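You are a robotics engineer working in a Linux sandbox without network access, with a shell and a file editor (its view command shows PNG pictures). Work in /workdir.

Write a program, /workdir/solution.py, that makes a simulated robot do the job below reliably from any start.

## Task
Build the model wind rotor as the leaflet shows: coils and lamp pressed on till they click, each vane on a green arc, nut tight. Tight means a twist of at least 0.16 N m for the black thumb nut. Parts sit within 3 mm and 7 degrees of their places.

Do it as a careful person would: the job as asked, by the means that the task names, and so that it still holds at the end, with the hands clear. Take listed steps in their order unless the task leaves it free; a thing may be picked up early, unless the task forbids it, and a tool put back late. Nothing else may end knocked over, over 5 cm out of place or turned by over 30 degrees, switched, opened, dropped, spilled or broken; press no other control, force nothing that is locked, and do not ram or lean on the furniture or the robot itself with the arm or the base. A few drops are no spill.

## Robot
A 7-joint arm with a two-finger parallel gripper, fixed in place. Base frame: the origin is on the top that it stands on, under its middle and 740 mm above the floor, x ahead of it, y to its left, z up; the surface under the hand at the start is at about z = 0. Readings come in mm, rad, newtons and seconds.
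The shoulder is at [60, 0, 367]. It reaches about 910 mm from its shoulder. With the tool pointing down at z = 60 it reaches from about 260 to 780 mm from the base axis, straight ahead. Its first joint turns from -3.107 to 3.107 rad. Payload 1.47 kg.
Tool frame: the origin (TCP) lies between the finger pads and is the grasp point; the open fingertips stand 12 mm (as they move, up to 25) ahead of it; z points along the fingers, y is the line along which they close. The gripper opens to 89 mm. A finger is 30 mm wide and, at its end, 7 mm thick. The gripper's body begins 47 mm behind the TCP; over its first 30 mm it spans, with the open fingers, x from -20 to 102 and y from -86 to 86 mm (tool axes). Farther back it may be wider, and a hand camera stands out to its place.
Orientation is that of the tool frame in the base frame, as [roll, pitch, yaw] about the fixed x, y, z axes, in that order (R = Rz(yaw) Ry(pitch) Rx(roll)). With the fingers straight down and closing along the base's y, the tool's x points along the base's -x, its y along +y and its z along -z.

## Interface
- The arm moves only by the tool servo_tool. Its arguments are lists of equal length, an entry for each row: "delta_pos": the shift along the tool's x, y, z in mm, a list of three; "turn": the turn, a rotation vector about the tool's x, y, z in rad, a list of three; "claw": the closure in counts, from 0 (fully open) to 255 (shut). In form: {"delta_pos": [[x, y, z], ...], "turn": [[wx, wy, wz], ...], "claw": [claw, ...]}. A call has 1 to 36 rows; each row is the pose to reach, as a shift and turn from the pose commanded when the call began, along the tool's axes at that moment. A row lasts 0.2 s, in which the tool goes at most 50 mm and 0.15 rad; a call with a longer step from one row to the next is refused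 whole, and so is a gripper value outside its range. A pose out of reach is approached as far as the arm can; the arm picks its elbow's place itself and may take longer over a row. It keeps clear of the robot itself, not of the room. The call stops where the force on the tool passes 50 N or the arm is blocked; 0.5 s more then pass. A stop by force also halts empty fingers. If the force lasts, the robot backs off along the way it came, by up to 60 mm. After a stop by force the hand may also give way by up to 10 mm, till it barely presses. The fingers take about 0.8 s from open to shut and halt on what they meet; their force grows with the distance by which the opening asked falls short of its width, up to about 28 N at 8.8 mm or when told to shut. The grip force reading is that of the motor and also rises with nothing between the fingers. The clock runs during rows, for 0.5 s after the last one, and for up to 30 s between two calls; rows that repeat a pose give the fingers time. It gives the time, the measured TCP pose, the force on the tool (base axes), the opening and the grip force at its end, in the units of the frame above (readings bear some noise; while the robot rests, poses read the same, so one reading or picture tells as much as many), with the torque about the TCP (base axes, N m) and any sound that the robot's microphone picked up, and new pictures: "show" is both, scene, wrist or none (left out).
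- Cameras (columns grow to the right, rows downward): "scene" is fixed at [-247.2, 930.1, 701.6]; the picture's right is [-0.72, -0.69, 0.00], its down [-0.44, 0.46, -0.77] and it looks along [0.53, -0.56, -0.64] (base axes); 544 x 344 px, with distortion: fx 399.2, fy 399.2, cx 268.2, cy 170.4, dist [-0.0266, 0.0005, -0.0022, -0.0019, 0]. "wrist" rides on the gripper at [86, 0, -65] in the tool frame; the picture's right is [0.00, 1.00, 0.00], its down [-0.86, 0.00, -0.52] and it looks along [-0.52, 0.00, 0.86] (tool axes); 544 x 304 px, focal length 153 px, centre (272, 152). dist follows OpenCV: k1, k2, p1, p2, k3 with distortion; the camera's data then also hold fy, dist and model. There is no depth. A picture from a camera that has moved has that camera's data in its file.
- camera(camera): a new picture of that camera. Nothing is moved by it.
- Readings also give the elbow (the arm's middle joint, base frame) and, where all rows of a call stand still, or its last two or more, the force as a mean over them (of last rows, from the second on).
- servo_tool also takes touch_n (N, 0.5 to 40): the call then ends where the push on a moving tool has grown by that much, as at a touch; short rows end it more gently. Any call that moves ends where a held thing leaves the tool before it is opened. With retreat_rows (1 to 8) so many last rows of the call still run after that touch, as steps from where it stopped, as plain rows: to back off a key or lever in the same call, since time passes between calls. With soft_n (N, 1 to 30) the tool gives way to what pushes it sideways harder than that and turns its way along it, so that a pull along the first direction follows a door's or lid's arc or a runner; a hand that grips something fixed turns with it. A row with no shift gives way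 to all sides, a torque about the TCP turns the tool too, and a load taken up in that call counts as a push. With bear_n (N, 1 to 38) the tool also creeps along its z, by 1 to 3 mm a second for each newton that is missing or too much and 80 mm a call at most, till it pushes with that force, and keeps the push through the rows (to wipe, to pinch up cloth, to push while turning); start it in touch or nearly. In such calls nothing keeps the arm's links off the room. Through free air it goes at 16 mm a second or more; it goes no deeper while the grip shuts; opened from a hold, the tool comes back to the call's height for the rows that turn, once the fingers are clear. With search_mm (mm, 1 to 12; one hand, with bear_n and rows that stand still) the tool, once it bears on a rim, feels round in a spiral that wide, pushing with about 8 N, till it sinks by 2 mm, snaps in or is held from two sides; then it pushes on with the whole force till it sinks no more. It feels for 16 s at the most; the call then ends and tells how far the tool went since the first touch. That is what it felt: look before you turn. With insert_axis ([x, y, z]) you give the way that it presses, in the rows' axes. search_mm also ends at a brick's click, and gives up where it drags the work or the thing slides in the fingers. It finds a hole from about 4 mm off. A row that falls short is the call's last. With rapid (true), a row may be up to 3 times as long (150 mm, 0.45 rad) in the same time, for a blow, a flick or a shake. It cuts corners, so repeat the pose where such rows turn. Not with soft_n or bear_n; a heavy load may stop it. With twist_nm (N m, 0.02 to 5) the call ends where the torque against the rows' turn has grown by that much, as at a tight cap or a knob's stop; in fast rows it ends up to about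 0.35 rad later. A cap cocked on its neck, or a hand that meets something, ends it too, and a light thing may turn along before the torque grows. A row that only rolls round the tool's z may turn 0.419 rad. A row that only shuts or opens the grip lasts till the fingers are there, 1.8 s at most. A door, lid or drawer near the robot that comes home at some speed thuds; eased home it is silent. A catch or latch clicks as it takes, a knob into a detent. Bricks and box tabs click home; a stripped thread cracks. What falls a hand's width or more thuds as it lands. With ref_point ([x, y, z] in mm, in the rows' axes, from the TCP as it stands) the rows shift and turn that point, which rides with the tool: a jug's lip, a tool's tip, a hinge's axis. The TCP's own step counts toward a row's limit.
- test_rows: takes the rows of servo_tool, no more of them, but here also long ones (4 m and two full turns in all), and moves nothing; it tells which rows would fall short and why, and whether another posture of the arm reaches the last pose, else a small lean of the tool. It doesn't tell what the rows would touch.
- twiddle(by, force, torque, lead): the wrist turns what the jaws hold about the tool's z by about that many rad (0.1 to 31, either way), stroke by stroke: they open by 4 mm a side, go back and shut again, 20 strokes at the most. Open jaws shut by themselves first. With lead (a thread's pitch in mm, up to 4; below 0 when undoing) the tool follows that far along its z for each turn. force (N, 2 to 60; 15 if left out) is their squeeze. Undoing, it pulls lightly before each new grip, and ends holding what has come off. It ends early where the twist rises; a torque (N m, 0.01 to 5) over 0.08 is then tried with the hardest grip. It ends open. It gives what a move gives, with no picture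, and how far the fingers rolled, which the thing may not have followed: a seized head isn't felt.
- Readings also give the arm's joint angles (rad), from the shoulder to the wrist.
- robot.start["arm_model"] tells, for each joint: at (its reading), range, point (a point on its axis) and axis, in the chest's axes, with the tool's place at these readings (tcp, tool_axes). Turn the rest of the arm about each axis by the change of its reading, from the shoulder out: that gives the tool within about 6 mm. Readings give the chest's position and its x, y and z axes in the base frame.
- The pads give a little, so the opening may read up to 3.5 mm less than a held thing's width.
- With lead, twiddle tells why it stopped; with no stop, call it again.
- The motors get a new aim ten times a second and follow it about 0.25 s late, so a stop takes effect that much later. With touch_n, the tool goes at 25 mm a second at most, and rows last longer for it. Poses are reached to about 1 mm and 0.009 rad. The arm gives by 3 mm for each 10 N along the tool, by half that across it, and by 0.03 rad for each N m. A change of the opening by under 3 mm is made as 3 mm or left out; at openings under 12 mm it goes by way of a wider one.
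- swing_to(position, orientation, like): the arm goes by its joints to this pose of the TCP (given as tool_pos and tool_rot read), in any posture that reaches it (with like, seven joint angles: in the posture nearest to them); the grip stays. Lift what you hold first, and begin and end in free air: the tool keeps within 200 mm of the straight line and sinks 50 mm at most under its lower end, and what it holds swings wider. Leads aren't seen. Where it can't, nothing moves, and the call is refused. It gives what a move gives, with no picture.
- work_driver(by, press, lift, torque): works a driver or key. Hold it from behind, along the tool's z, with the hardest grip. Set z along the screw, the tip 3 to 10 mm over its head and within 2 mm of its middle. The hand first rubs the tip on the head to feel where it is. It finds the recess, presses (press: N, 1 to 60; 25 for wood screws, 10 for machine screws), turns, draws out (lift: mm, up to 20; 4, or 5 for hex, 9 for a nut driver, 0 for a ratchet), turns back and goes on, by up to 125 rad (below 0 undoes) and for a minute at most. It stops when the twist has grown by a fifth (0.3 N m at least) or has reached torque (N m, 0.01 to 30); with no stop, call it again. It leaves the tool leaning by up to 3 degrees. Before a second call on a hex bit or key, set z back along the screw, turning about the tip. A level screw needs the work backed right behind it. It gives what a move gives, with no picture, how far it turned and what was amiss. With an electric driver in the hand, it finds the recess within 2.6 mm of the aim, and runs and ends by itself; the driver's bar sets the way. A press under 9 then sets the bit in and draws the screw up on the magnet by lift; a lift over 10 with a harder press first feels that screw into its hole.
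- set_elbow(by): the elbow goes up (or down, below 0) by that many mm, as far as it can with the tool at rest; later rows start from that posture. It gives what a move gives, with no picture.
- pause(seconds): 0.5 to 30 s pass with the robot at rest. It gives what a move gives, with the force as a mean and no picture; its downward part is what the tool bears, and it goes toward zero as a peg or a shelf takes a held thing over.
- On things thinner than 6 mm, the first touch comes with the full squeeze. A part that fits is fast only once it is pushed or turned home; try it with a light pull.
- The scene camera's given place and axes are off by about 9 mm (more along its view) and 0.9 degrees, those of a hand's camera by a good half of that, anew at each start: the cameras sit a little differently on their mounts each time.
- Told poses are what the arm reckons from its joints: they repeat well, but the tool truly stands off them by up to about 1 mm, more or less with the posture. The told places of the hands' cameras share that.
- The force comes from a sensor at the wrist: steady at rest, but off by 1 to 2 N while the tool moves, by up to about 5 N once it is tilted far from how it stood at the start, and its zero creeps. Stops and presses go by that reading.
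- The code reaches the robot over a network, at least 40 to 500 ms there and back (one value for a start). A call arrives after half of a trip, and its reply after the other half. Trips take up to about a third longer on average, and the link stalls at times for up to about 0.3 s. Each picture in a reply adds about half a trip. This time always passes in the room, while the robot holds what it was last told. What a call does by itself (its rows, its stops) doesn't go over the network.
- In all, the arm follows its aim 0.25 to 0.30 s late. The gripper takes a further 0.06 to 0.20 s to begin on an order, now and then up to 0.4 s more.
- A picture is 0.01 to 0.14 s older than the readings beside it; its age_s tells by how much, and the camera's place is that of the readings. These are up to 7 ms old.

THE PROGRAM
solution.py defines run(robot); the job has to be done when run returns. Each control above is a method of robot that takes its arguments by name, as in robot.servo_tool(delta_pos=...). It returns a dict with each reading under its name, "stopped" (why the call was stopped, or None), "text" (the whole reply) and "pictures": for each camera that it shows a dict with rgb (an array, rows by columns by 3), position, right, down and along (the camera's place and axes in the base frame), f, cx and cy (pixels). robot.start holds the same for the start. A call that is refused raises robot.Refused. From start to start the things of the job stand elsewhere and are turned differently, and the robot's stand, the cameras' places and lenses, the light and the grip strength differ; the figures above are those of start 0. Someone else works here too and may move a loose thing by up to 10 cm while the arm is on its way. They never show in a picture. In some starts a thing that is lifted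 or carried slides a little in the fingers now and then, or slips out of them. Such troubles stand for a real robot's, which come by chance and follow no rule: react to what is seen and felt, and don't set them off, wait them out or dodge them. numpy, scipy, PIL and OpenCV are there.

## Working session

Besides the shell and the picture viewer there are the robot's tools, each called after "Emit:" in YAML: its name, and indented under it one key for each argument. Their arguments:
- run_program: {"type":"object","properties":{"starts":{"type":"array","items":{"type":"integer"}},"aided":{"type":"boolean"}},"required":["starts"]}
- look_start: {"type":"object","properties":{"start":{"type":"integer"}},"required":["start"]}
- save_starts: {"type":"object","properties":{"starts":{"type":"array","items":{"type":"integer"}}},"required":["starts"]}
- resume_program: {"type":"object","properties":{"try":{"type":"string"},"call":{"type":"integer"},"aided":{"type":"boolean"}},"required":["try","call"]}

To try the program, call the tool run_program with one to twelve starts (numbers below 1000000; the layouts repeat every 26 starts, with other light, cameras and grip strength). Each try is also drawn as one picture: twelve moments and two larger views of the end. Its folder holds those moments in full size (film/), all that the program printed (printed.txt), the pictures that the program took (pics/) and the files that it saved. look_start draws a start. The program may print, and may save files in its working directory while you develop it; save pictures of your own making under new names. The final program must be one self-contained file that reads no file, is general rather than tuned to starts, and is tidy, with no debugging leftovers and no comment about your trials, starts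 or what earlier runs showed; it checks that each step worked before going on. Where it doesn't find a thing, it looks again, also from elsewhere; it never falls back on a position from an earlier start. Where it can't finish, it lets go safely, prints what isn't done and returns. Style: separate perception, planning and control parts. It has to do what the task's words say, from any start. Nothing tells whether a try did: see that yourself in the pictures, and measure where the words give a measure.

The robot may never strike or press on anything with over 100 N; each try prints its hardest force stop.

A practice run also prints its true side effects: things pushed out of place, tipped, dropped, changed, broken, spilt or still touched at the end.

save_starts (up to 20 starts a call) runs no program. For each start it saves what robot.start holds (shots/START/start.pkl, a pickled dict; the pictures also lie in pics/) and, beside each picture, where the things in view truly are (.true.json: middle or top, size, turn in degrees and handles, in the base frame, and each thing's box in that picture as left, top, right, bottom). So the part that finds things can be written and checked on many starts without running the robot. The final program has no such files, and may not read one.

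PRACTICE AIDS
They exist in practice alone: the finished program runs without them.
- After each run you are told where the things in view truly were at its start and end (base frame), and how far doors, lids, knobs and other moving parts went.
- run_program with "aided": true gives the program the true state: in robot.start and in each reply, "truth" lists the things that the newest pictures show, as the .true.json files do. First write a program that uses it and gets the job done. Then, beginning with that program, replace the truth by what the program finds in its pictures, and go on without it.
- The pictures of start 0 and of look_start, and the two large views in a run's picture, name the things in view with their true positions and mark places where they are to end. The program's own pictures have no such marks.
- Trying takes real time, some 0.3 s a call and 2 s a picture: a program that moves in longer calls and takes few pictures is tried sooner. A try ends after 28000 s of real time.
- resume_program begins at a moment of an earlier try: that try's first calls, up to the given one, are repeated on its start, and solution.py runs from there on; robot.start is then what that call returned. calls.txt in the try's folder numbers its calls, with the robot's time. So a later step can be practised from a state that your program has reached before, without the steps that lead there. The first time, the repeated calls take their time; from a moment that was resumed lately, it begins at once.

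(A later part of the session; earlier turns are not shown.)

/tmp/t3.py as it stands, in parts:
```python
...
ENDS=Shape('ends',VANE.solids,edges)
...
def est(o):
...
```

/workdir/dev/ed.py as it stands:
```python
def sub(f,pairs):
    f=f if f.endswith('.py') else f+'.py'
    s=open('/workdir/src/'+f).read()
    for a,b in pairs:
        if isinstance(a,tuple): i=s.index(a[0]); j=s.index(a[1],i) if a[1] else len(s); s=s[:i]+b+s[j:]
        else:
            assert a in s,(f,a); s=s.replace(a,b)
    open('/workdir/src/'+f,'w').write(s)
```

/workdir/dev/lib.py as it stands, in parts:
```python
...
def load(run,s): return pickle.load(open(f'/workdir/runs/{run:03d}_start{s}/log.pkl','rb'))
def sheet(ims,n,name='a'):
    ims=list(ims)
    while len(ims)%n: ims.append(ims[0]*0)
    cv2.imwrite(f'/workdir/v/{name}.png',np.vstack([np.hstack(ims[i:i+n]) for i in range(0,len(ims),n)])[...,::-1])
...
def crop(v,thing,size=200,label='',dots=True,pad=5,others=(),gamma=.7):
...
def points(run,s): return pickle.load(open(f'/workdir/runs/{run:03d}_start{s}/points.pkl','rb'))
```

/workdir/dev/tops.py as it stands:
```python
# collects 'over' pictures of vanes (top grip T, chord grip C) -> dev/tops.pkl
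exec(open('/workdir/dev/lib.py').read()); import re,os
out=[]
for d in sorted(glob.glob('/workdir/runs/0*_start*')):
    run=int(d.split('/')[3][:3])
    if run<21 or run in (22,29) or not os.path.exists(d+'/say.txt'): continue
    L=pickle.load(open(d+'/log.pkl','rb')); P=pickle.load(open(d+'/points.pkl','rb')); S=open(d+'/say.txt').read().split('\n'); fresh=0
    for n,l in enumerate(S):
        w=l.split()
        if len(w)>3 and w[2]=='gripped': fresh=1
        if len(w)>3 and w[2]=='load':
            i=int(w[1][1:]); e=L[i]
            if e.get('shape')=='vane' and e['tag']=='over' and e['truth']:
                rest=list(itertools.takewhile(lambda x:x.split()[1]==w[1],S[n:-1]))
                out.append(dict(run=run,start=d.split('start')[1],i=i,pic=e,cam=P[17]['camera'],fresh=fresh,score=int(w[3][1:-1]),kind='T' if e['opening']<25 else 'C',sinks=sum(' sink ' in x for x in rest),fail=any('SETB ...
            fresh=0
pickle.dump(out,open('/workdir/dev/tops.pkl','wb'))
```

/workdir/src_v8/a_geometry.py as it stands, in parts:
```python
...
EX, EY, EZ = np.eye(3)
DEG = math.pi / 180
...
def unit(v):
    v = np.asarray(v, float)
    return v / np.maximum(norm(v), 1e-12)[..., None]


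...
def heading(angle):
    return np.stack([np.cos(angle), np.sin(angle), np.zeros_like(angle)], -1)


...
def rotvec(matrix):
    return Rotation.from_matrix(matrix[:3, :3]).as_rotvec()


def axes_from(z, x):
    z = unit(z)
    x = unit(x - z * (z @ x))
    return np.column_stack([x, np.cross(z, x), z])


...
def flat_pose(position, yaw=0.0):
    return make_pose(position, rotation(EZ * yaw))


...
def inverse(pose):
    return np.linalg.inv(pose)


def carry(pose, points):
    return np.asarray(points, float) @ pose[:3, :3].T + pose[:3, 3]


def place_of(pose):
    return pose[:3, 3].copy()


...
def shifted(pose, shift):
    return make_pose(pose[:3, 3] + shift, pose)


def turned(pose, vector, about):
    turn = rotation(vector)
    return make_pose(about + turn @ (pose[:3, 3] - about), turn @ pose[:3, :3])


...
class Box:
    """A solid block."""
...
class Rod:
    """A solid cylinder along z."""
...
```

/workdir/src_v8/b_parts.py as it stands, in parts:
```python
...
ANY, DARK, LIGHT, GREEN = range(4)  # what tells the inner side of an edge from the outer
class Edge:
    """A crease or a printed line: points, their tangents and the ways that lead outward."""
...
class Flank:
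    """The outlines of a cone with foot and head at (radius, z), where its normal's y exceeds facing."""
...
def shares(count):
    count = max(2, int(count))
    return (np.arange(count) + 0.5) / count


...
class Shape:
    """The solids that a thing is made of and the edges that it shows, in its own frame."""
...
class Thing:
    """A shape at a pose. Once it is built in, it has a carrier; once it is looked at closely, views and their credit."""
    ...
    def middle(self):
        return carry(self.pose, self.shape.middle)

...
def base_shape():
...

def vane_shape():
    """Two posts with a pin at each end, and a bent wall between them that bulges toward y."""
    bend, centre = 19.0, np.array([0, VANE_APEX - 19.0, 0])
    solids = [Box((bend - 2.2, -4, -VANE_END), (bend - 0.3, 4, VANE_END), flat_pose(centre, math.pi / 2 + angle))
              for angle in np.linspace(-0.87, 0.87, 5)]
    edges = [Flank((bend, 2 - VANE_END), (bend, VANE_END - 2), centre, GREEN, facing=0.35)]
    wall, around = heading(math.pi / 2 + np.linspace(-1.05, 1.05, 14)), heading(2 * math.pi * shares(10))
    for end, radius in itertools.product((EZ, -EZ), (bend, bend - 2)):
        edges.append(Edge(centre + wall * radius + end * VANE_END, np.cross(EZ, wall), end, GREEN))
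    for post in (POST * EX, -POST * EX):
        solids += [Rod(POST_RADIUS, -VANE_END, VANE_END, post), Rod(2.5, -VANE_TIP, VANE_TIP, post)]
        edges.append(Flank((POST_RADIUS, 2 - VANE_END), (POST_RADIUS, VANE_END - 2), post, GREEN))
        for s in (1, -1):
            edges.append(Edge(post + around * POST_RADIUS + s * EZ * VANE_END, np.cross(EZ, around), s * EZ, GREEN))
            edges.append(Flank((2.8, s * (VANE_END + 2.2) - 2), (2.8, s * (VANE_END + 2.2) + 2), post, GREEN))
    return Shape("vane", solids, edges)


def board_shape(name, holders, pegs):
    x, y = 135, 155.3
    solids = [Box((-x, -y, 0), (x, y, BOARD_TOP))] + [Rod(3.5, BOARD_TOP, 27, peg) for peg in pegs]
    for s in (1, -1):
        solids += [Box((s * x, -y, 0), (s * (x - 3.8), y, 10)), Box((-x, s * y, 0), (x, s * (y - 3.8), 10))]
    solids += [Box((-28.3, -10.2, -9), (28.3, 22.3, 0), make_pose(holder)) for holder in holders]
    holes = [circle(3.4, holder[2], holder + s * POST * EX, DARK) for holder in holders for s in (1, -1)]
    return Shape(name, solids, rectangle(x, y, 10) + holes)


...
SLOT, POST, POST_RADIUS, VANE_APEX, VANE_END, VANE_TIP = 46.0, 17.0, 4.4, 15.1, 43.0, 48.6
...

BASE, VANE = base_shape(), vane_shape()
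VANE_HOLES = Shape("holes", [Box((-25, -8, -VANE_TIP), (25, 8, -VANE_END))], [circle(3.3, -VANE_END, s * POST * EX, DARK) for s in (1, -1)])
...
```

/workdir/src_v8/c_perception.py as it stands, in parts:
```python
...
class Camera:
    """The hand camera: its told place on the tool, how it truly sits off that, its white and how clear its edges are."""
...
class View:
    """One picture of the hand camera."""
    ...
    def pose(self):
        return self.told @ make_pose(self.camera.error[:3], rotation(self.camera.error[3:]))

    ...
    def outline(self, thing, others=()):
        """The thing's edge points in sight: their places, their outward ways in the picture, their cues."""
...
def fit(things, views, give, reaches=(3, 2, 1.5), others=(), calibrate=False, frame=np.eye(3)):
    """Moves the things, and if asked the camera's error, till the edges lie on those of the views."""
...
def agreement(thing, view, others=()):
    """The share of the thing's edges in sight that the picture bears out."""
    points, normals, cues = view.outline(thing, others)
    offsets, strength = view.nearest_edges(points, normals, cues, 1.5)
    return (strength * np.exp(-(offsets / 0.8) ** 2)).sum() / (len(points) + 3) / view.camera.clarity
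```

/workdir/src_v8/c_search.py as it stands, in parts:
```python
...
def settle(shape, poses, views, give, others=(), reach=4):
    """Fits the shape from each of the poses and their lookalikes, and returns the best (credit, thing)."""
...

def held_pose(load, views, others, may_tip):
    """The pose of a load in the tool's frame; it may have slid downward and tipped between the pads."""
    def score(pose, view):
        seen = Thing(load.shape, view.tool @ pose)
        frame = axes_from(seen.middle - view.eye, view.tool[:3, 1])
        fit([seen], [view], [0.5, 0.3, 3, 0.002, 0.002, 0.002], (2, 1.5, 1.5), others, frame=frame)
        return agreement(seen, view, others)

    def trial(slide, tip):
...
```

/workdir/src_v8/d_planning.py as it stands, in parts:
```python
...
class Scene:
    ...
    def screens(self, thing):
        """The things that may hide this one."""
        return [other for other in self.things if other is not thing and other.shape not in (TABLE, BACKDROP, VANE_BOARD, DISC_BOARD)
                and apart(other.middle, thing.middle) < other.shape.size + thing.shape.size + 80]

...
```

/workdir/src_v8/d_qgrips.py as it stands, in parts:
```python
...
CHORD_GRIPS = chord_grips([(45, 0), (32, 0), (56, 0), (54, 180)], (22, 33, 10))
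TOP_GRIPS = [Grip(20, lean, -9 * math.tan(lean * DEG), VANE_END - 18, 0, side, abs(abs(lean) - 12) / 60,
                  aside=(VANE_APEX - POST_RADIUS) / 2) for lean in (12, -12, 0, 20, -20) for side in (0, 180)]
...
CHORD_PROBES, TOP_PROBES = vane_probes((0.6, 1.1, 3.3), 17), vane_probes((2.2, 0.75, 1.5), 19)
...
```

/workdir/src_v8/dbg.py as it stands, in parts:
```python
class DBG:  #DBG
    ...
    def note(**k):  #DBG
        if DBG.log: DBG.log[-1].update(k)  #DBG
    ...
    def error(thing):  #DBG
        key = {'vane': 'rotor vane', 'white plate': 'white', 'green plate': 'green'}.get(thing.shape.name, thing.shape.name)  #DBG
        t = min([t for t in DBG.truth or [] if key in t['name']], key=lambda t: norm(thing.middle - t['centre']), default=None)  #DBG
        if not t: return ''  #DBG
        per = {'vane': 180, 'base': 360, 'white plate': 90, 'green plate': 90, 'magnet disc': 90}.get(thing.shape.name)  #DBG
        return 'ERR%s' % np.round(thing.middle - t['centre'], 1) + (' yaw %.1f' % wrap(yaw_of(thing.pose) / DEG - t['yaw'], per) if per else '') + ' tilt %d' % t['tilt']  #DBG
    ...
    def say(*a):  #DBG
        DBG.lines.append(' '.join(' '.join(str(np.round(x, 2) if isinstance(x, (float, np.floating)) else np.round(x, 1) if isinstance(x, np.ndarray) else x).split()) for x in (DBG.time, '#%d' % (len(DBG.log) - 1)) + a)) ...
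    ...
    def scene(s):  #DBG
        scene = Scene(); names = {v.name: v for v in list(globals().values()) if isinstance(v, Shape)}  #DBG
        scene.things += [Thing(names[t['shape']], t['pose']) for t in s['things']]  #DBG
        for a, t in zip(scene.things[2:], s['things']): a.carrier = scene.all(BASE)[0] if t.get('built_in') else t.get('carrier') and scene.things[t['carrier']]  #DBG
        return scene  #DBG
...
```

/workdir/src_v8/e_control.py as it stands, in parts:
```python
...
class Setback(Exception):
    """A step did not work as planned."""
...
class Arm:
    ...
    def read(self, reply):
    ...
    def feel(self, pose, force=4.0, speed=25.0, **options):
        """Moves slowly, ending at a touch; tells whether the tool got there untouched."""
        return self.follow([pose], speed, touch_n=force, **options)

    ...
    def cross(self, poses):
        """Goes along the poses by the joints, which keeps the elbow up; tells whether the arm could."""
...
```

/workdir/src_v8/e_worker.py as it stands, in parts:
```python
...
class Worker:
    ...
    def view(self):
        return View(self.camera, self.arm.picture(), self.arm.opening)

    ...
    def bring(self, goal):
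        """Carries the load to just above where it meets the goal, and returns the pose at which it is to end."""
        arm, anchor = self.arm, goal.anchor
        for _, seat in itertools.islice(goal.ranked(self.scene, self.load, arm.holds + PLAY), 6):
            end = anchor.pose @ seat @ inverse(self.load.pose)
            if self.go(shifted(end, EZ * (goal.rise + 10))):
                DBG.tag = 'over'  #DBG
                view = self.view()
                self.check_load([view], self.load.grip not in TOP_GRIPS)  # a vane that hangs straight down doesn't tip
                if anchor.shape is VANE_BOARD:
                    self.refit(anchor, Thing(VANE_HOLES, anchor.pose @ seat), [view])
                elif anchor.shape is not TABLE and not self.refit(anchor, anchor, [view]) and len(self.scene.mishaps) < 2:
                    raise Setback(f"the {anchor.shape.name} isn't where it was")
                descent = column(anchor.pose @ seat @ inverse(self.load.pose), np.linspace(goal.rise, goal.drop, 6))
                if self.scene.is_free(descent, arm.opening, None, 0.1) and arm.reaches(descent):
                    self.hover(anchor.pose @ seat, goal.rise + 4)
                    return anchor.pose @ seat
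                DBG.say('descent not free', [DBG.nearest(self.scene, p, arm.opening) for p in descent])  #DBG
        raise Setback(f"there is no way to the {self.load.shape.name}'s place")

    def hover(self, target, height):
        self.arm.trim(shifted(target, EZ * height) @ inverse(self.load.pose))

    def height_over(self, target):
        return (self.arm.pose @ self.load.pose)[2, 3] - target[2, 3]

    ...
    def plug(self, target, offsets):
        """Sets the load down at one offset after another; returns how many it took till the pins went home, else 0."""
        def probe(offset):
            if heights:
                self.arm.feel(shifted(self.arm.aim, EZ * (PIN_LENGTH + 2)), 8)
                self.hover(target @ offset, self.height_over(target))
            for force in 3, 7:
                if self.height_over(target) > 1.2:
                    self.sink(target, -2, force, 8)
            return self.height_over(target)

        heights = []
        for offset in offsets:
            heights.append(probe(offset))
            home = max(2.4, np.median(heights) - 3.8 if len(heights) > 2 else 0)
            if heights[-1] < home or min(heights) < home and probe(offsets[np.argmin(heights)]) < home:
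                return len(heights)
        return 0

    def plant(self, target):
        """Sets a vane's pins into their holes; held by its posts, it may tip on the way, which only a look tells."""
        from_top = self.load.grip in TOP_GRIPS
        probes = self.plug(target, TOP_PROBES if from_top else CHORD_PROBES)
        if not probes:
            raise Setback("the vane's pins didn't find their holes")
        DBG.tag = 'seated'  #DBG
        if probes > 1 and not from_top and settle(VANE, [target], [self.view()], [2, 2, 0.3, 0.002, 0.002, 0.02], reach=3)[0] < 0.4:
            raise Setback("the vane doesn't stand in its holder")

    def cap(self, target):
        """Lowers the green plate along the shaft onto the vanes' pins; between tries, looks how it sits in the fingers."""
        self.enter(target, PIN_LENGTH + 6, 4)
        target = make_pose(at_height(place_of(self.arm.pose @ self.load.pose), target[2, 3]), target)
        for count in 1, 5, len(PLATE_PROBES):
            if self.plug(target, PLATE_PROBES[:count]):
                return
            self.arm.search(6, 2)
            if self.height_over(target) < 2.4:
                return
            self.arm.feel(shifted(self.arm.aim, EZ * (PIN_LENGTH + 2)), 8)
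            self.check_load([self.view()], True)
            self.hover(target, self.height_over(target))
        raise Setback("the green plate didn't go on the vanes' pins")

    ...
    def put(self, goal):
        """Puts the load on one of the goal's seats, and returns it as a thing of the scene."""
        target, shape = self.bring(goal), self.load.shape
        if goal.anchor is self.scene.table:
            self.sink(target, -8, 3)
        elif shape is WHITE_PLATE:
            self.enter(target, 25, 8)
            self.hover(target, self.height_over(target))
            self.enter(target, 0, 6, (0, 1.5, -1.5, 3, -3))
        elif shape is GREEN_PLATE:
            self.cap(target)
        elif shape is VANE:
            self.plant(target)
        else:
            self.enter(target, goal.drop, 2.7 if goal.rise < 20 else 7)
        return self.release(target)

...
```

View /workdir/v/a.png

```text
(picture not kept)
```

```bash
cd /workdir
sed -i 's/run==22/run in (22,29)/' dev/tops.py; OMP_NUM_THREADS=1 timeout 300 python3 dev/tops.py; python3 - <<'E'
s=open('/tmp/t3.py').read()
i=s.index('    res=[]'); 
s=s[:i]+'''    res=[]
    ray=unit(t.top-v.eye); p0=shifted(t.pose,2.5*ray)
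    sl=float(o['line'].split('] [')[1].split()[2]); p0=shifted(p0,EZ*abs(sl)) if o['fresh'] else p0
    n=Thing(ENDS,p0); fit([n],[v],[.5,.5,2,.004,.004,.004],(2,1.5,1.5),others,frame=axes_from(ray,v.tool[:3,1]))
    nl=(v.outline(n,others)[0][:,2]<t.middle[2]).sum(); vis=nl>=10
    for slide,tip in itertools.product((0,4,8,12),(0,4,-4,8,-8) if vis else [0]):
        s=Thing(ENDS,turned(shifted(p0,-EZ*slide),v.tool[:3,1]*tip*DEG,t.middle+EZ*15))
        fit([s],[v],[1,.5,3,.004,.05,.03] if vis else [.2,.5,3,.002,.002,.01],(3,2,1.5),others,frame=axes_from(EZ,np.cross(v.tool[:3,1],EZ)))
        res.append((agreement(s,v,others),s))
    best,s=max(res,key=lambda r:r[0])
    up=np.sign(t.pose[2,2]); foot=-up*EZ*VANE_TIP
    d=(carry(s.pose,foot)-carry(p0,foot)); ch=t.pose[:3,0]*np.sign(t.pose[:3,0]@v.tool[:3,0])
    return v,s,others,agreement(n,v,others),best,d@ch,d[2],rotvec(s.pose@inverse(t.pose))@v.tool[:3,1]/DEG,nl,(v.outline(s,others)[0][:,2]<t.middle[2]).sum()
if __name__=='__main__':
  ims=[]; print(len(O))
  for k,o in enumerate(O):
    v,s,others,a,b,dx,dz,tip,nl,n=est(o)
    flag=o['sinks']>4 or o['fail']
    if flag or (b>a+.15 and max(abs(dx),abs(dz))>2):
        print(k,'BAD' if flag else '   ',o['fresh'],o['sinks'],'%.2f %.2f dx %.1f dz %.1f tip %.1f'%(a,b,dx,dz,tip),nl,n,o['line'].split('ERR')[1]); ims.append(crop(v,s,300,'%d'%k,others=others))
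  sheet(ims[:15],5)
'''
open('/tmp/t3.py','w').write(s)
E
grep -n -A4 "def axes_from" src/a_geometry.py; OMP_NUM_THREADS=1 timeout 500 python3 /tmp/t3.py | head -60
```

```text
55:def axes_from(z, x):
56-    z = unit(z)
57-    x = unit(x - z * (z @ x))
58-    return np.column_stack([x, np.cross(z, x), z])
59-
209
0     1 2 0.41 0.60 dx 0.4 dz -2.4 tip 0.5 12 12 [1.1 1.1 1.6] yaw 0.2 tilt 180
30 BAD 1 7 0.69 0.70 dx -0.0 dz 0.2 tip 0.0 2 2 [0.4 0.5 0.5] yaw -0.2 tilt 180
31 BAD 1 5 0.23 0.30 dx -0.0 dz 0.5 tip -0.0 0 0 [ 0.7 2. -1. ] yaw -6.0 tilt 5
38     1 2 0.29 0.44 dx 3.7 dz 2.0 tip 3.3 12 12 [-1.1 0.2 1.9] yaw -1.9 tilt 178
43     1 1 0.07 0.29 dx 0.0 dz -12.5 tip -0.0 3 3 [ 0.1 -0. 0.9] yaw 0.5 tilt 180
45     1 1 0.47 0.67 dx 0.0 dz -2.1 tip 0.1 13 13 [-0.4 0.6 1.1] yaw 0.3 tilt 0
47 BAD 1 12 0.59 0.65 dx -1.9 dz 0.2 tip -1.7 13 13 [2.1 0.7 1.3] yaw 0.6 tilt 3
55     1 1 0.39 0.56 dx 2.8 dz 1.0 tip 2.4 13 13 [-1.4 1.5 0.4] yaw 0.4 tilt 179
82 BAD 1 34 0.05 0.53 dx -0.0 dz -6.6 tip -0.0 3 3 [0.9 2.4 1.6] yaw -0.6 tilt 178
83 BAD 0 34 0.05 0.51 dx -0.0 dz -6.4 tip 0.0 2 2 [2.6 1.9 6.1] yaw -0.9 tilt 176
84 BAD 0 28 0.01 0.33 dx -9.6 dz -5.8 tip -7.4 12 14 [3.8 1.3 6.1] yaw -0.9 tilt 175
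92     1 1 0.43 0.74 dx 6.0 dz -1.3 tip 5.6 11 8 [-0.1 -0.4 0.7] yaw 0.5 tilt 0
96     1 2 0.41 0.68 dx 3.0 dz -0.7 tip 2.5 13 13 [-0.9 -0.1 1.2] yaw -0.8 tilt 2
103 BAD 1 7 0.51 0.66 dx -1.3 dz -2.3 tip -1.2 14 14 [ 0.4 -0.8 1.8] yaw 0.5 tilt 0
105 BAD 1 26 0.36 0.39 dx -0.0 dz -1.6 tip -0.0 3 3 [0.1 0.5 1. ] yaw -0.1 tilt 1
106 BAD 0 22 0.42 0.55 dx 0.0 dz -1.3 tip 0.0 9 9 [0.8 1. 1.5] yaw -1.9 tilt 4
115     1 1 0.42 0.59 dx 2.4 dz 1.0 tip 2.0 13 13 [-0.6 0.8 0.2] yaw -0.0 tilt 179
119     1 1 0.41 0.60 dx 2.4 dz 1.2 tip 2.1 12 13 [ 1.1 -0.2 -0.2] yaw 0.0 tilt 179
120 BAD 1 26 0.15 0.38 dx 0.6 dz -1.5 tip 0.8 12 12 [ 0.8 -0.3 1.5] yaw -2.7 tilt 7
121 BAD 0 26 0.09 0.43 dx 9.3 dz -8.1 tip 7.2 12 12 [ 6.2 -6.8 -0. ] yaw -40.5 tilt 6
122 BAD 0 18 0.05 0.31 dx 4.8 dz -12.9 tip 3.4 12 13 [-8.1 1.8 2.6] yaw -45.7 tilt 11
124 BAD 1 8 0.19 0.53 dx 5.1 dz -0.9 tip 4.4 12 12 [0.5 0.4 1.2] yaw -2.7 tilt 175
128     1 1 0.50 0.66 dx 2.5 dz 0.7 tip 2.5 13 13 [ 0.9 -0.4 0.8] yaw 0.1 tilt 0
149     1 1 0.33 0.50 dx 3.0 dz 0.4 tip 2.5 12 13 [-1.2 0. 0.8] yaw 0.0 tilt 179
153 BAD 1 17 0.09 0.52 dx -8.7 dz 1.0 tip -7.7 12 14 [-1.8 3. 1.5] yaw 1.8 tilt 172
155     1 1 0.42 0.76 dx 7.0 dz -1.0 tip 5.6 10 6 [0.5 0.2 0.8] yaw 0.4 tilt 0
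171     1 1 0.27 0.60 dx -3.7 dz -2.2 tip -3.3 12 12 [0.4 0.3 1.8] yaw 0.7 tilt 177
174     1 2 0.19 0.65 dx -0.5 dz -5.7 tip -0.7 13 13 [-0.1 -0.1 2.9] yaw 0.7 tilt 0
176 BAD 1 16 0.39 0.49 dx 0.0 dz -0.6 tip -0.0 0 0 [-0.1 -2.3 1.5] yaw -0.5 tilt 4
178 BAD 1 38 0.38 0.65 dx -8.1 dz -9.6 tip -6.2 13 15 [ 0.4 -3.5 11.3] yaw 2.7 tilt 174
179 BAD 0 38 0.21 0.35 dx 6.1 dz -11.2 tip 4.8 13 13 [ 2. -2.5 11.6] yaw 3.1 tilt 175
181     1 2 0.07 0.34 dx 0.0 dz -3.9 tip 0.0 2 2 [ 1.3 -0.6 0.9] yaw -0.8 tilt 2
184     1 2 0.06 0.68 dx 0.0 dz -2.1 tip -0.0 0 0 [0.1 0.1 2.3] yaw -0.2 tilt 179
189     1 1 0.38 0.64 dx 2.4 dz 2.1 tip 2.0 12 13 [-0. 0.9 -0.5] yaw 0.8 tilt 179
198     1 1 0.37 0.53 dx -6.6 dz -11.6 tip -5.3 12 14 [-0.4 -0.6 1.2] yaw 0.3 tilt 180
```

```bash
cd /workdir && cat > /tmp/t10.py <<'E'
import glob,re
for f in sorted(glob.glob('/workdir/runs/02[3-8]_start*/say.txt')+glob.glob('/workdir/runs/03*_start*/say.txt')):
    S=[l for l in open(f) if 'no route' not in l and 'stopped: touch' not in l]
    for n,l in enumerate(S):
        w=l.split()
        if w[2]=='pre' and float(w[-2])>1.3 or w[2]=='pull':
            out=''; sinks=0
            for m in S[n+1:]:
                k=m.split()[2]
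                sinks+=k=='sink'
                if k=='gripped': out+='g'+m.split()[3]+' '
                if k=='SETBACK': out+=' '.join(m.split()[3:]); break
                if k=='inspect' or k=='=====': out+='ok '+' '.join(m.split()[3:7]); break
            print(f.split('/')[3],w[0],w[2],w[-2:] if w[2]=='pre' else l[l.rindex('['):].strip(),'vane' if 'yaw' in l else '',sinks,out)
E
python3 /tmp/t10.py | grep -v "028_start117" | head -70
```

```text
023_start103 1227.2 pre ['1.6', '1.51'] vane 30 g42.3 ok vane -> vane 0.13
023_start74 1099.2 pre ['1.79', '1.6'] vane 1 g43.6 ok vane -> vane 0.76
023_start74 1241.8 pre ['3.2', '1.37'] vane 0 g36.0 the fingers missed the vane
023_start74 1281.0 pre ['1.48', '1.38'] vane 0 g28.8 the fingers missed the vane
023_start74 1318.0 pre ['2.84', '0.95'] vane 0 g32.0 the fingers missed the vane
023_start78 1074.9 pre ['2.66', '0.72'] vane 0 g0.0 the fingers missed the vane
023_start78 1124.0 pre ['2.48', '0.5'] vane 0 g32.0 the fingers missed the vane
023_start78 1173.5 pre ['3.39', '1.38'] vane 0 g34.4 the fingers missed the vane
023_start78 1214.2 pre ['2.26', '1.15'] vane 1 g46.0 ok vane -> vane 0.81
023_start78 1375.6 pull [-94.5 32.6 0. ]  0 ok vane -> vane 0.81
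023_start78 1402.8 pull [-99.9 -3.7 0. ]  0 ok vane -> vane 0.81
023_start78 1477.1 pull [-100. -3. 0.]  0 ok vane -> vane 0.74
023_start78 1524.1 pull [-100. -3.1 0. ]  0 ok vane -> vane 0.81
023_start78 1561.8 pre ['2.77', '0.95'] vane 0 g42.8 a part slipped out of the fingers
023_start79 1505.5 pre ['1.91', '1.84'] vane 1 g42.9 ok vane -> vane 0.71
023_start81 132.8 pre ['2.35', '1.2']  1 g18.8 ok 2 coil
023_start84 1402.0 pre ['1.34', '1.15'] vane 1 g43.6 ok vane -> vane 0.77
025_start103 1320.7 pre ['2.32', '1.15'] vane 1 g44.8 ok vane -> vane 0.8
025_start85 1155.8 pre ['1.38', '1.28'] vane 1 g42.9 ok vane -> vane 0.68
025_start85 1253.9 pre ['1.41', '1.31'] vane 1 g42.2 ok vane -> vane 0.82
025_start88 1170.2 pre ['1.99', '1.94'] vane 2 g42.8 ok vane -> vane 0.69
025_start90 206.8 pre ['1.44', '1.2']  1 g20.8 a part slipped out of the fingers
025_start90 1316.2 pre ['1.89', '1.79'] vane 35 g37.6 ok vane -> vane 0.15
025_start91 131.9 pre ['2.35', '1.2']  1 g18.7 ok 2 coil
025_start91 1178.6 pre ['1.43', '1.15'] vane 1 g43.6 ok vane -> vane 0.86
026_start100 1415.4 pre ['3.29', '2.35'] vane 0 g0.0 the fingers missed the vane
026_start101 149.7 pre ['1.91', '0.98'] vane 1 g45.6 ok 1 lamp
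026_start101 1236.0 pull [-24.9 1.6 0. ]  0 ok vane -> vane 0.68
026_start101 1274.2 pull [-99.4 -11. 0. ]  0 ok vane -> vane 0.81
026_start104 841.9 pre ['1.71', '1.7'] vane 0 g30.0 the fingers missed the vane
026_start104 876.2 pre ['1.9', '0.98'] vane 1 g44.8 ok vane -> vane 0.81
026_start104 1219.0 pull [24.2 -6.4 0. ]  0 ok vane -> vane 0.82
026_start104 1251.7 pull [-85.5 51.9 0. ]  0 ok vane -> vane 0.27
026_start104 1520.1 pre ['2.65', '1.61'] vane 0 g44.3 the vane can't be taken
026_start104 1676.1 pull [-100. -2. 0.]  0 ok vane -> vane 0.78
026_start104 1705.4 pull [-100. -2.3 0. ]  0 ok vane -> vane 0.65
026_start104 1738.3 pull [-100. -3. 0.]  0 ok vane -> vane 0.78
026_start104 1767.7 pull [-97.9 -20.3 0. ]  0 ok vane -> vane 0.76
026_start104 1815.4 pull [ 3.1 -100. 0. ]  0 ok vane -> vane 0.85
026_start86 888.9 pre ['1.42', '1.15'] vane 9 g43.2 ok vane -> vane 0.26
026_start86 1148.9 pre ['5.99', '5.96'] vane 0 g9.6 the fingers missed the vane
026_start95 1386.2 pre ['1.38', '1.14'] vane 1 g42.9 ok vane -> vane 0.43
026_start95 1498.5 pre ['1.76', '1.7'] vane 1 g42.3 ok vane -> vane 0.75
027_start105 147.9 pre ['1.8', '1.6']  1 g33.9 ok lamp -> lamp 0.7
027_start105 1719.6 pre ['1.91', '1.84'] vane 6 g43.7 the vane doesn't stand in its holder
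027_start107 139.8 pre ['2.18', '1.03']  1 g18.6 ok 2 coil
027_start107 459.1 pull [ 1.3 50. 0. ]  0 ok coil -> coil 0.64
027_start110 1408.3 pre ['2.23', '1.15'] vane 1 g43.5 ok vane -> vane 0.77
027_start111 1117.9 pre ['1.82', '1.74'] vane 0 g42.9 a part slipped out of the fingers
027_start111 1281.7 pre ['2.06', '1.99'] vane 1 g42.4 ok vane -> vane 0.67
028_start113 1450.0 pre ['1.58', '1.51'] vane 1 g42.4 ok vane -> vane 0.69
028_start114 1262.7 pre ['1.44', '1.15'] vane 1 g43.2 ok vane -> vane 0.75
028_start115 1217.5 pre ['1.59', '1.51'] vane 1 g42.8 ok vane -> vane 0.75
028_start115 1332.1 pre ['1.56', '1.51'] vane 0 g42.5 a part slipped out of the fingers
028_start116 1026.3 pre ['1.88', '1.61'] vane 1 g43.5 ok vane -> vane 0.73
028_start116 1132.6 pull [-23.8 7.5 0. ]  0 ok vane -> vane 0.79
028_start119 132.6 pre ['2.18', '1.03']  1 g18.8 ok 2 coil
028_start119 1044.8 pre ['2.8', '1.6'] vane 1 g43.3 ok vane -> vane 0.78
028_start120 1210.2 pre ['1.35', '1.32'] vane 6 g43.3 ok vane -> vane 0.69
030_start122 165.0 pre ['1.81', '1.8']  1 g32.4 ok lamp -> lamp 0.64
030_start124 157.6 pre ['1.97', '1.8']  1 g33.2 ok lamp -> lamp 0.62
030_start124 1160.1 pre ['1.36', '1.15'] vane 0 g43.2 a part slipped out of the fingers
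030_start126 1140.4 pre ['2.37', '1.38'] vane 0 g0.0 the fingers missed the vane
030_start126 1186.4 pre ['1.31', '1.15'] vane 34 g38.4 the vane's pins didn't find their holes
030_start127 183.3 pre ['1.92', '0.98'] vane 1 g45.5 ok 1 lamp
030_start127 1502.7 pre ['1.58', '1.43'] vane 0 the fingers met something on their way to the vane
030_start127 1556.4 pull [-99.4 -11.3 0. ]  0 ok vane -> vane 0.92
```

```bash
cd /workdir && python3 - <<'E'
exec(open('/workdir/dev/ed.py').read())
sub('b_parts',[(('def vane_shape():','def board_shape('),'''def vane_shapes():
    """Two posts with a pin at each end and a bent wall between them that bulges toward y; and its two ends alone."""
    bend, centre = 19.0, np.array([0, VANE_APEX - 19.0, 0])
    solids = [Box((bend - 2.2, -4, -VANE_END), (bend - 0.3, 4, VANE_END), flat_pose(centre, math.pi / 2 + angle))
              for angle in np.linspace(-0.87, 0.87, 5)]
    sides, rims, hollows = [Flank((bend, 2 - VANE_END), (bend, VANE_END - 2), centre, GREEN, facing=0.35)], [], []
    wall, around = heading(math.pi / 2 + np.linspace(-1.05, 1.05, 14)), heading(2 * math.pi * shares(10))
    for end in EZ, -EZ:
        rims += [Edge(centre + wall * radius + end * VANE_END, np.cross(EZ, wall), end, GREEN) for radius in (bend, bend - 2)]
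        hollows.append(Edge(centre + wall * (bend - 2) + end * VANE_END, np.cross(EZ, wall), -wall, LIGHT))
    for post in (POST * EX, -POST * EX):
        solids += [Rod(POST_RADIUS, -VANE_END, VANE_END, post), Rod(2.5, -VANE_TIP, VANE_TIP, post)]
        sides.append(Flank((POST_RADIUS, 2 - VANE_END), (POST_RADIUS, VANE_END - 2), post, GREEN))
        for s in (1, -1):
            rims.append(Edge(post + around * POST_RADIUS + s * EZ * VANE_END, np.cross(EZ, around), s * EZ, GREEN))
            sides.append(Flank((2.8, s * (VANE_END + 2.2) - 2), (2.8, s * (VANE_END + 2.2) + 2), post, GREEN))
    return Shape("vane", solids, sides + rims), Shape("vane's ends", solids, rims + hollows)


'''),("BASE, VANE = base_shape(), vane_shape()","BASE, (VANE, VANE_ENDS) = base_shape(), vane_shapes()")])
sub('c_search',[('def held_pose(load,','''def hanging_vane(load, view, others):
    """The pose in the tool's frame of a vane that is held by its top; only its ends show whether it has slid or tipped."""
    def trial(slide, tip, give):
        seen = Thing(VANE_ENDS, turned(shifted(ends.pose, -EZ * slide), frame[:, 1] * tip * DEG, ends.middle + EZ * 15))
        fit([seen], [view], give, (3, 2, 1.5), others, frame=frame)
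        return agreement(seen, view, others), inverse(view.tool) @ shifted(seen.pose, -blur)

    ends, frame = Thing(VANE_ENDS, view.tool @ load.pose), axes_from(EZ, view.tool[:3, 0])
    blur = 2.5 * unit(ends.top - view.eye)  # blur makes it look that much farther off
    ends.pose = shifted(ends.pose, blur)
    if len(view.outline(ends, others)[0]) < len(view.outline(ends)[0]) - 1:
        return load.pose
    trials = [trial(slide, tip, [1, 0.5, 3, 0.004, 0.05, 0.03]) for slide in (0, 4, 8, 12) for tip in (0, 4, -4, 8, -8)]
    score, pose = max(trials, key=lambda found: found[0])
    return pose if score > max(0.45, trial(0, 0, [1, 0.5, 1, 0.004, 0.004, 0.004])[0] + 0.12) else load.pose


def held_pose(load,''')])
sub('d_qgrips',[("0, side, abs(abs(lean) - 12) / 60,","0, side, abs(abs(lean) - 12) / 60 + side / 400,")])
sub('e_worker',[("np.median(heights) - 3.8 if","np.median(heights) - 4.4 if"),
("  # a vane that hangs straight down doesn't tip",""),
(('    def plant(self, target):','    def cap('),'''    def stand(self, target):
        """Sets a vane that is held by its posts into a holder; it may tip on the way, which only a look tells."""
        probes = self.plug(target, CHORD_PROBES)
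        if not probes:
            raise Setback("the vane's pins didn't find the holder")
        DBG.tag = 'seated'  #DBG
        if probes > 1 and settle(VANE, [target], [self.view()], [2, 2, 0.3, 0.002, 0.002, 0.02], reach=3)[0] < 0.4:
            raise Setback("the vane doesn't stand in its holder")

    def plant(self, target):
        """Sets a vane that is held by its top into its holes; if it misses them, looks how it sits in the fingers."""
        if not self.plug(target, TOP_PROBES[:1]):
            self.arm.feel(shifted(self.arm.aim, EZ * 12), 8)
            DBG.tag = 'hanging'  #DBG
            self.load.pose = hanging_vane(self.load, self.view(), self.scene.screens(Thing(VANE, target)))
            off = inverse(self.load.as_taken) @ self.load.pose; DBG.note(load=self.load.pose); DBG.say('hanging', place_of(off), rotvec(off) / DEG, DBG.error(Thing(VANE, self.arm.pose @ self.load.pose)))  #DBG
            self.hover(target, self.height_over(target))
            if not self.plug(target, TOP_PROBES):
                raise Setback("the vane's pins didn't find their holes")

'''),
('''        elif shape is VANE:
            self.plant(target)
''','''        elif self.load.grip in TOP_GRIPS:
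            self.plant(target)
        elif shape is VANE:
            self.stand(target)
''')])
E
cat > /tmp/t11.py <<'E'
exec(open('/workdir/dev/lib.py').read())
O=[o for o in pickle.load(open('/workdir/dev/tops.pkl','rb')) if o['kind']=='T']; PC={}; hid=0
for k,o in enumerate(O):
    cam=Camera.__new__(Camera); cam.clarity=1.; vars(cam).update(o['cam'])
    v=View(cam,o['pic'],o['pic']['opening']); ld=Thing(VANE,o['pic']['load']); t=Thing(VANE,v.tool@ld.pose); key=(o['run'],o['start'])
    if key not in PC: PC[key]=points(*key)
    others=DBG.scene(PC[key][o['pic']['step']]).screens(t)
    p=hanging_vane(ld,v,others); e=Thing(VANE_ENDS,t.pose); h=len(v.outline(e,others)[0])<len(v.outline(e)[0])-1; hid+=h
    foot=-np.sign(t.pose[2,2])*EZ*VANE_TIP; d=carry(v.tool@p,foot)-carry(t.pose,foot); ch=t.pose[:3,0]*np.sign(t.pose[:3,0]@v.tool[:3,0])
    if p is not ld.pose or o['sinks']>2: print(k,o['fresh'],o['sinks'],'hidden' if h else '','dx %.1f dz %.1f tip %.1f'%(d@ch,d[2],rotvec(p@inverse(ld.pose))[1]/DEG),o['line'].split('ERR')[1])
print(hid,len(O))
E
OMP_NUM_THREADS=1 timeout 550 python3 /tmp/t11.py | head -60
```

```text
30 1 7 hidden dx 0.0 dz 0.0 tip 0.0 [0.4 0.5 0.5] yaw -0.2 tilt 180
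31 1 5 hidden dx 0.0 dz 0.0 tip -0.0 [ 0.7 2. -1. ] yaw -6.0 tilt 5
32 1 1  dx 2.9 dz 0.9 tip 2.5 [-1.1 0.4 0.4] yaw 0.0 tilt 180
44 1 1  dx 3.1 dz 1.2 tip 2.8 [0.3 1.2 1.3] yaw 0.6 tilt 179
45 1 1  dx -0.0 dz -2.2 tip 0.1 [-0.4 0.6 1.1] yaw 0.3 tilt 0
47 1 12  dx -1.8 dz 0.4 tip -1.7 [2.1 0.7 1.3] yaw 0.6 tilt 3
55 1 1  dx 2.9 dz 0.9 tip 2.5 [-1.4 1.5 0.4] yaw 0.4 tilt 179
64 1 1  dx 2.8 dz 0.8 tip 2.4 [-0.3 0.4 0.3] yaw 0.4 tilt 180
69 1 1  dx 1.2 dz -1.4 tip 1.4 [0.3 0.7 0.5] yaw -0.4 tilt 0
82 1 34 hidden dx 0.0 dz 0.0 tip -0.0 [0.9 2.4 1.6] yaw -0.6 tilt 178
83 0 34 hidden dx 0.0 dz 0.0 tip -0.0 [2.6 1.9 6.1] yaw -0.9 tilt 176
84 0 28  dx 0.0 dz 0.0 tip 0.0 [3.8 1.3 6.1] yaw -0.9 tilt 175
92 1 1 hidden dx 7.0 dz -0.4 tip 6.0 [-0.1 -0.4 0.7] yaw 0.5 tilt 0
94 1 4 hidden dx 0.0 dz 0.0 tip 0.0 [-0.6 -0. 1.4] yaw -0.6 tilt 179
96 1 2  dx 3.2 dz -0.7 tip 2.7 [-0.9 -0.1 1.2] yaw -0.8 tilt 2
103 1 7  dx -1.9 dz -2.0 tip -1.6 [ 0.4 -0.8 1.8] yaw 0.5 tilt 0
105 1 26 hidden dx 0.0 dz 0.0 tip -0.0 [0.1 0.5 1. ] yaw -0.1 tilt 1
106 0 22 hidden dx 0.0 dz 0.0 tip -0.0 [0.8 1. 1.5] yaw -1.9 tilt 4
109 1 1  dx 3.3 dz 0.3 tip 2.9 [ 0.3 -0.2 1.4] yaw 0.8 tilt 180
113 1 2  dx 0.3 dz -1.8 tip 0.2 [ 1.3 -0.1 1.8] yaw 0.5 tilt 180
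119 1 1  dx 2.5 dz 1.2 tip 2.2 [ 1.1 -0.2 -0.2] yaw 0.0 tilt 179
120 1 26  dx 0.0 dz 0.0 tip 0.0 [ 0.8 -0.3 1.5] yaw -2.7 tilt 7
121 0 26  dx 9.4 dz -7.9 tip 7.1 [ 6.2 -6.8 -0. ] yaw -40.5 tilt 6
122 0 18  dx 0.0 dz 0.0 tip 0.0 [-8.1 1.8 2.6] yaw -45.7 tilt 11
124 1 8  dx 5.1 dz -1.1 tip 4.5 [0.5 0.4 1.2] yaw -2.7 tilt 175
127 1 1  dx -0.7 dz -3.0 tip -0.6 [ 0.7 -0.5 1. ] yaw 0.3 tilt 180
128 1 1  dx 3.7 dz 1.1 tip 3.4 [ 0.9 -0.4 0.8] yaw 0.1 tilt 0
138 1 1  dx 5.5 dz -1.2 tip 5.2 [ 1.4 -0.8 1.2] yaw 0.2 tilt 179
150 1 1  dx 1.1 dz 0.8 tip 1.2 [-1. -0.3 0.7] yaw -0.2 tilt 179
153 1 17  dx -8.6 dz 1.1 tip -7.7 [-1.8 3. 1.5] yaw 1.8 tilt 172
159 1 1  dx 3.0 dz 0.6 tip 2.7 [-0. 0.3 1.2] yaw -0.2 tilt 179
164 1 1  dx 1.8 dz 0.2 tip 1.8 [0.2 0.1 1.2] yaw 0.2 tilt 0
171 1 1  dx -3.8 dz -2.1 tip -3.4 [0.4 0.3 1.8] yaw 0.7 tilt 177
172 1 1  dx -1.2 dz -0.5 tip -1.2 [0. 1. 0.9] yaw 0.5 tilt 179
176 1 16 hidden dx 0.0 dz 0.0 tip -0.0 [-0.1 -2.3 1.5] yaw -0.5 tilt 4
177 1 3  dx 0.2 dz -1.5 tip 0.4 [-0.8 0.6 1. ] yaw -2.5 tilt 178
178 1 38  dx -9.1 dz -11.1 tip -6.5 [ 0.4 -3.5 11.3] yaw 2.7 tilt 174
179 0 38  dx 0.0 dz 0.0 tip 0.0 [ 2. -2.5 11.6] yaw 3.1 tilt 175
183 1 3 hidden dx 0.0 dz 0.0 tip 0.0 [ 0.5 -2. 1.3] yaw -0.6 tilt 2
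189 1 1  dx 2.5 dz 2.1 tip 2.2 [-0. 0.9 -0.5] yaw 0.8 tilt 179
198 1 1  dx -6.6 dz -11.6 tip -5.4 [-0.4 -0.6 1.2] yaw 0.3 tilt 180
101 209
```

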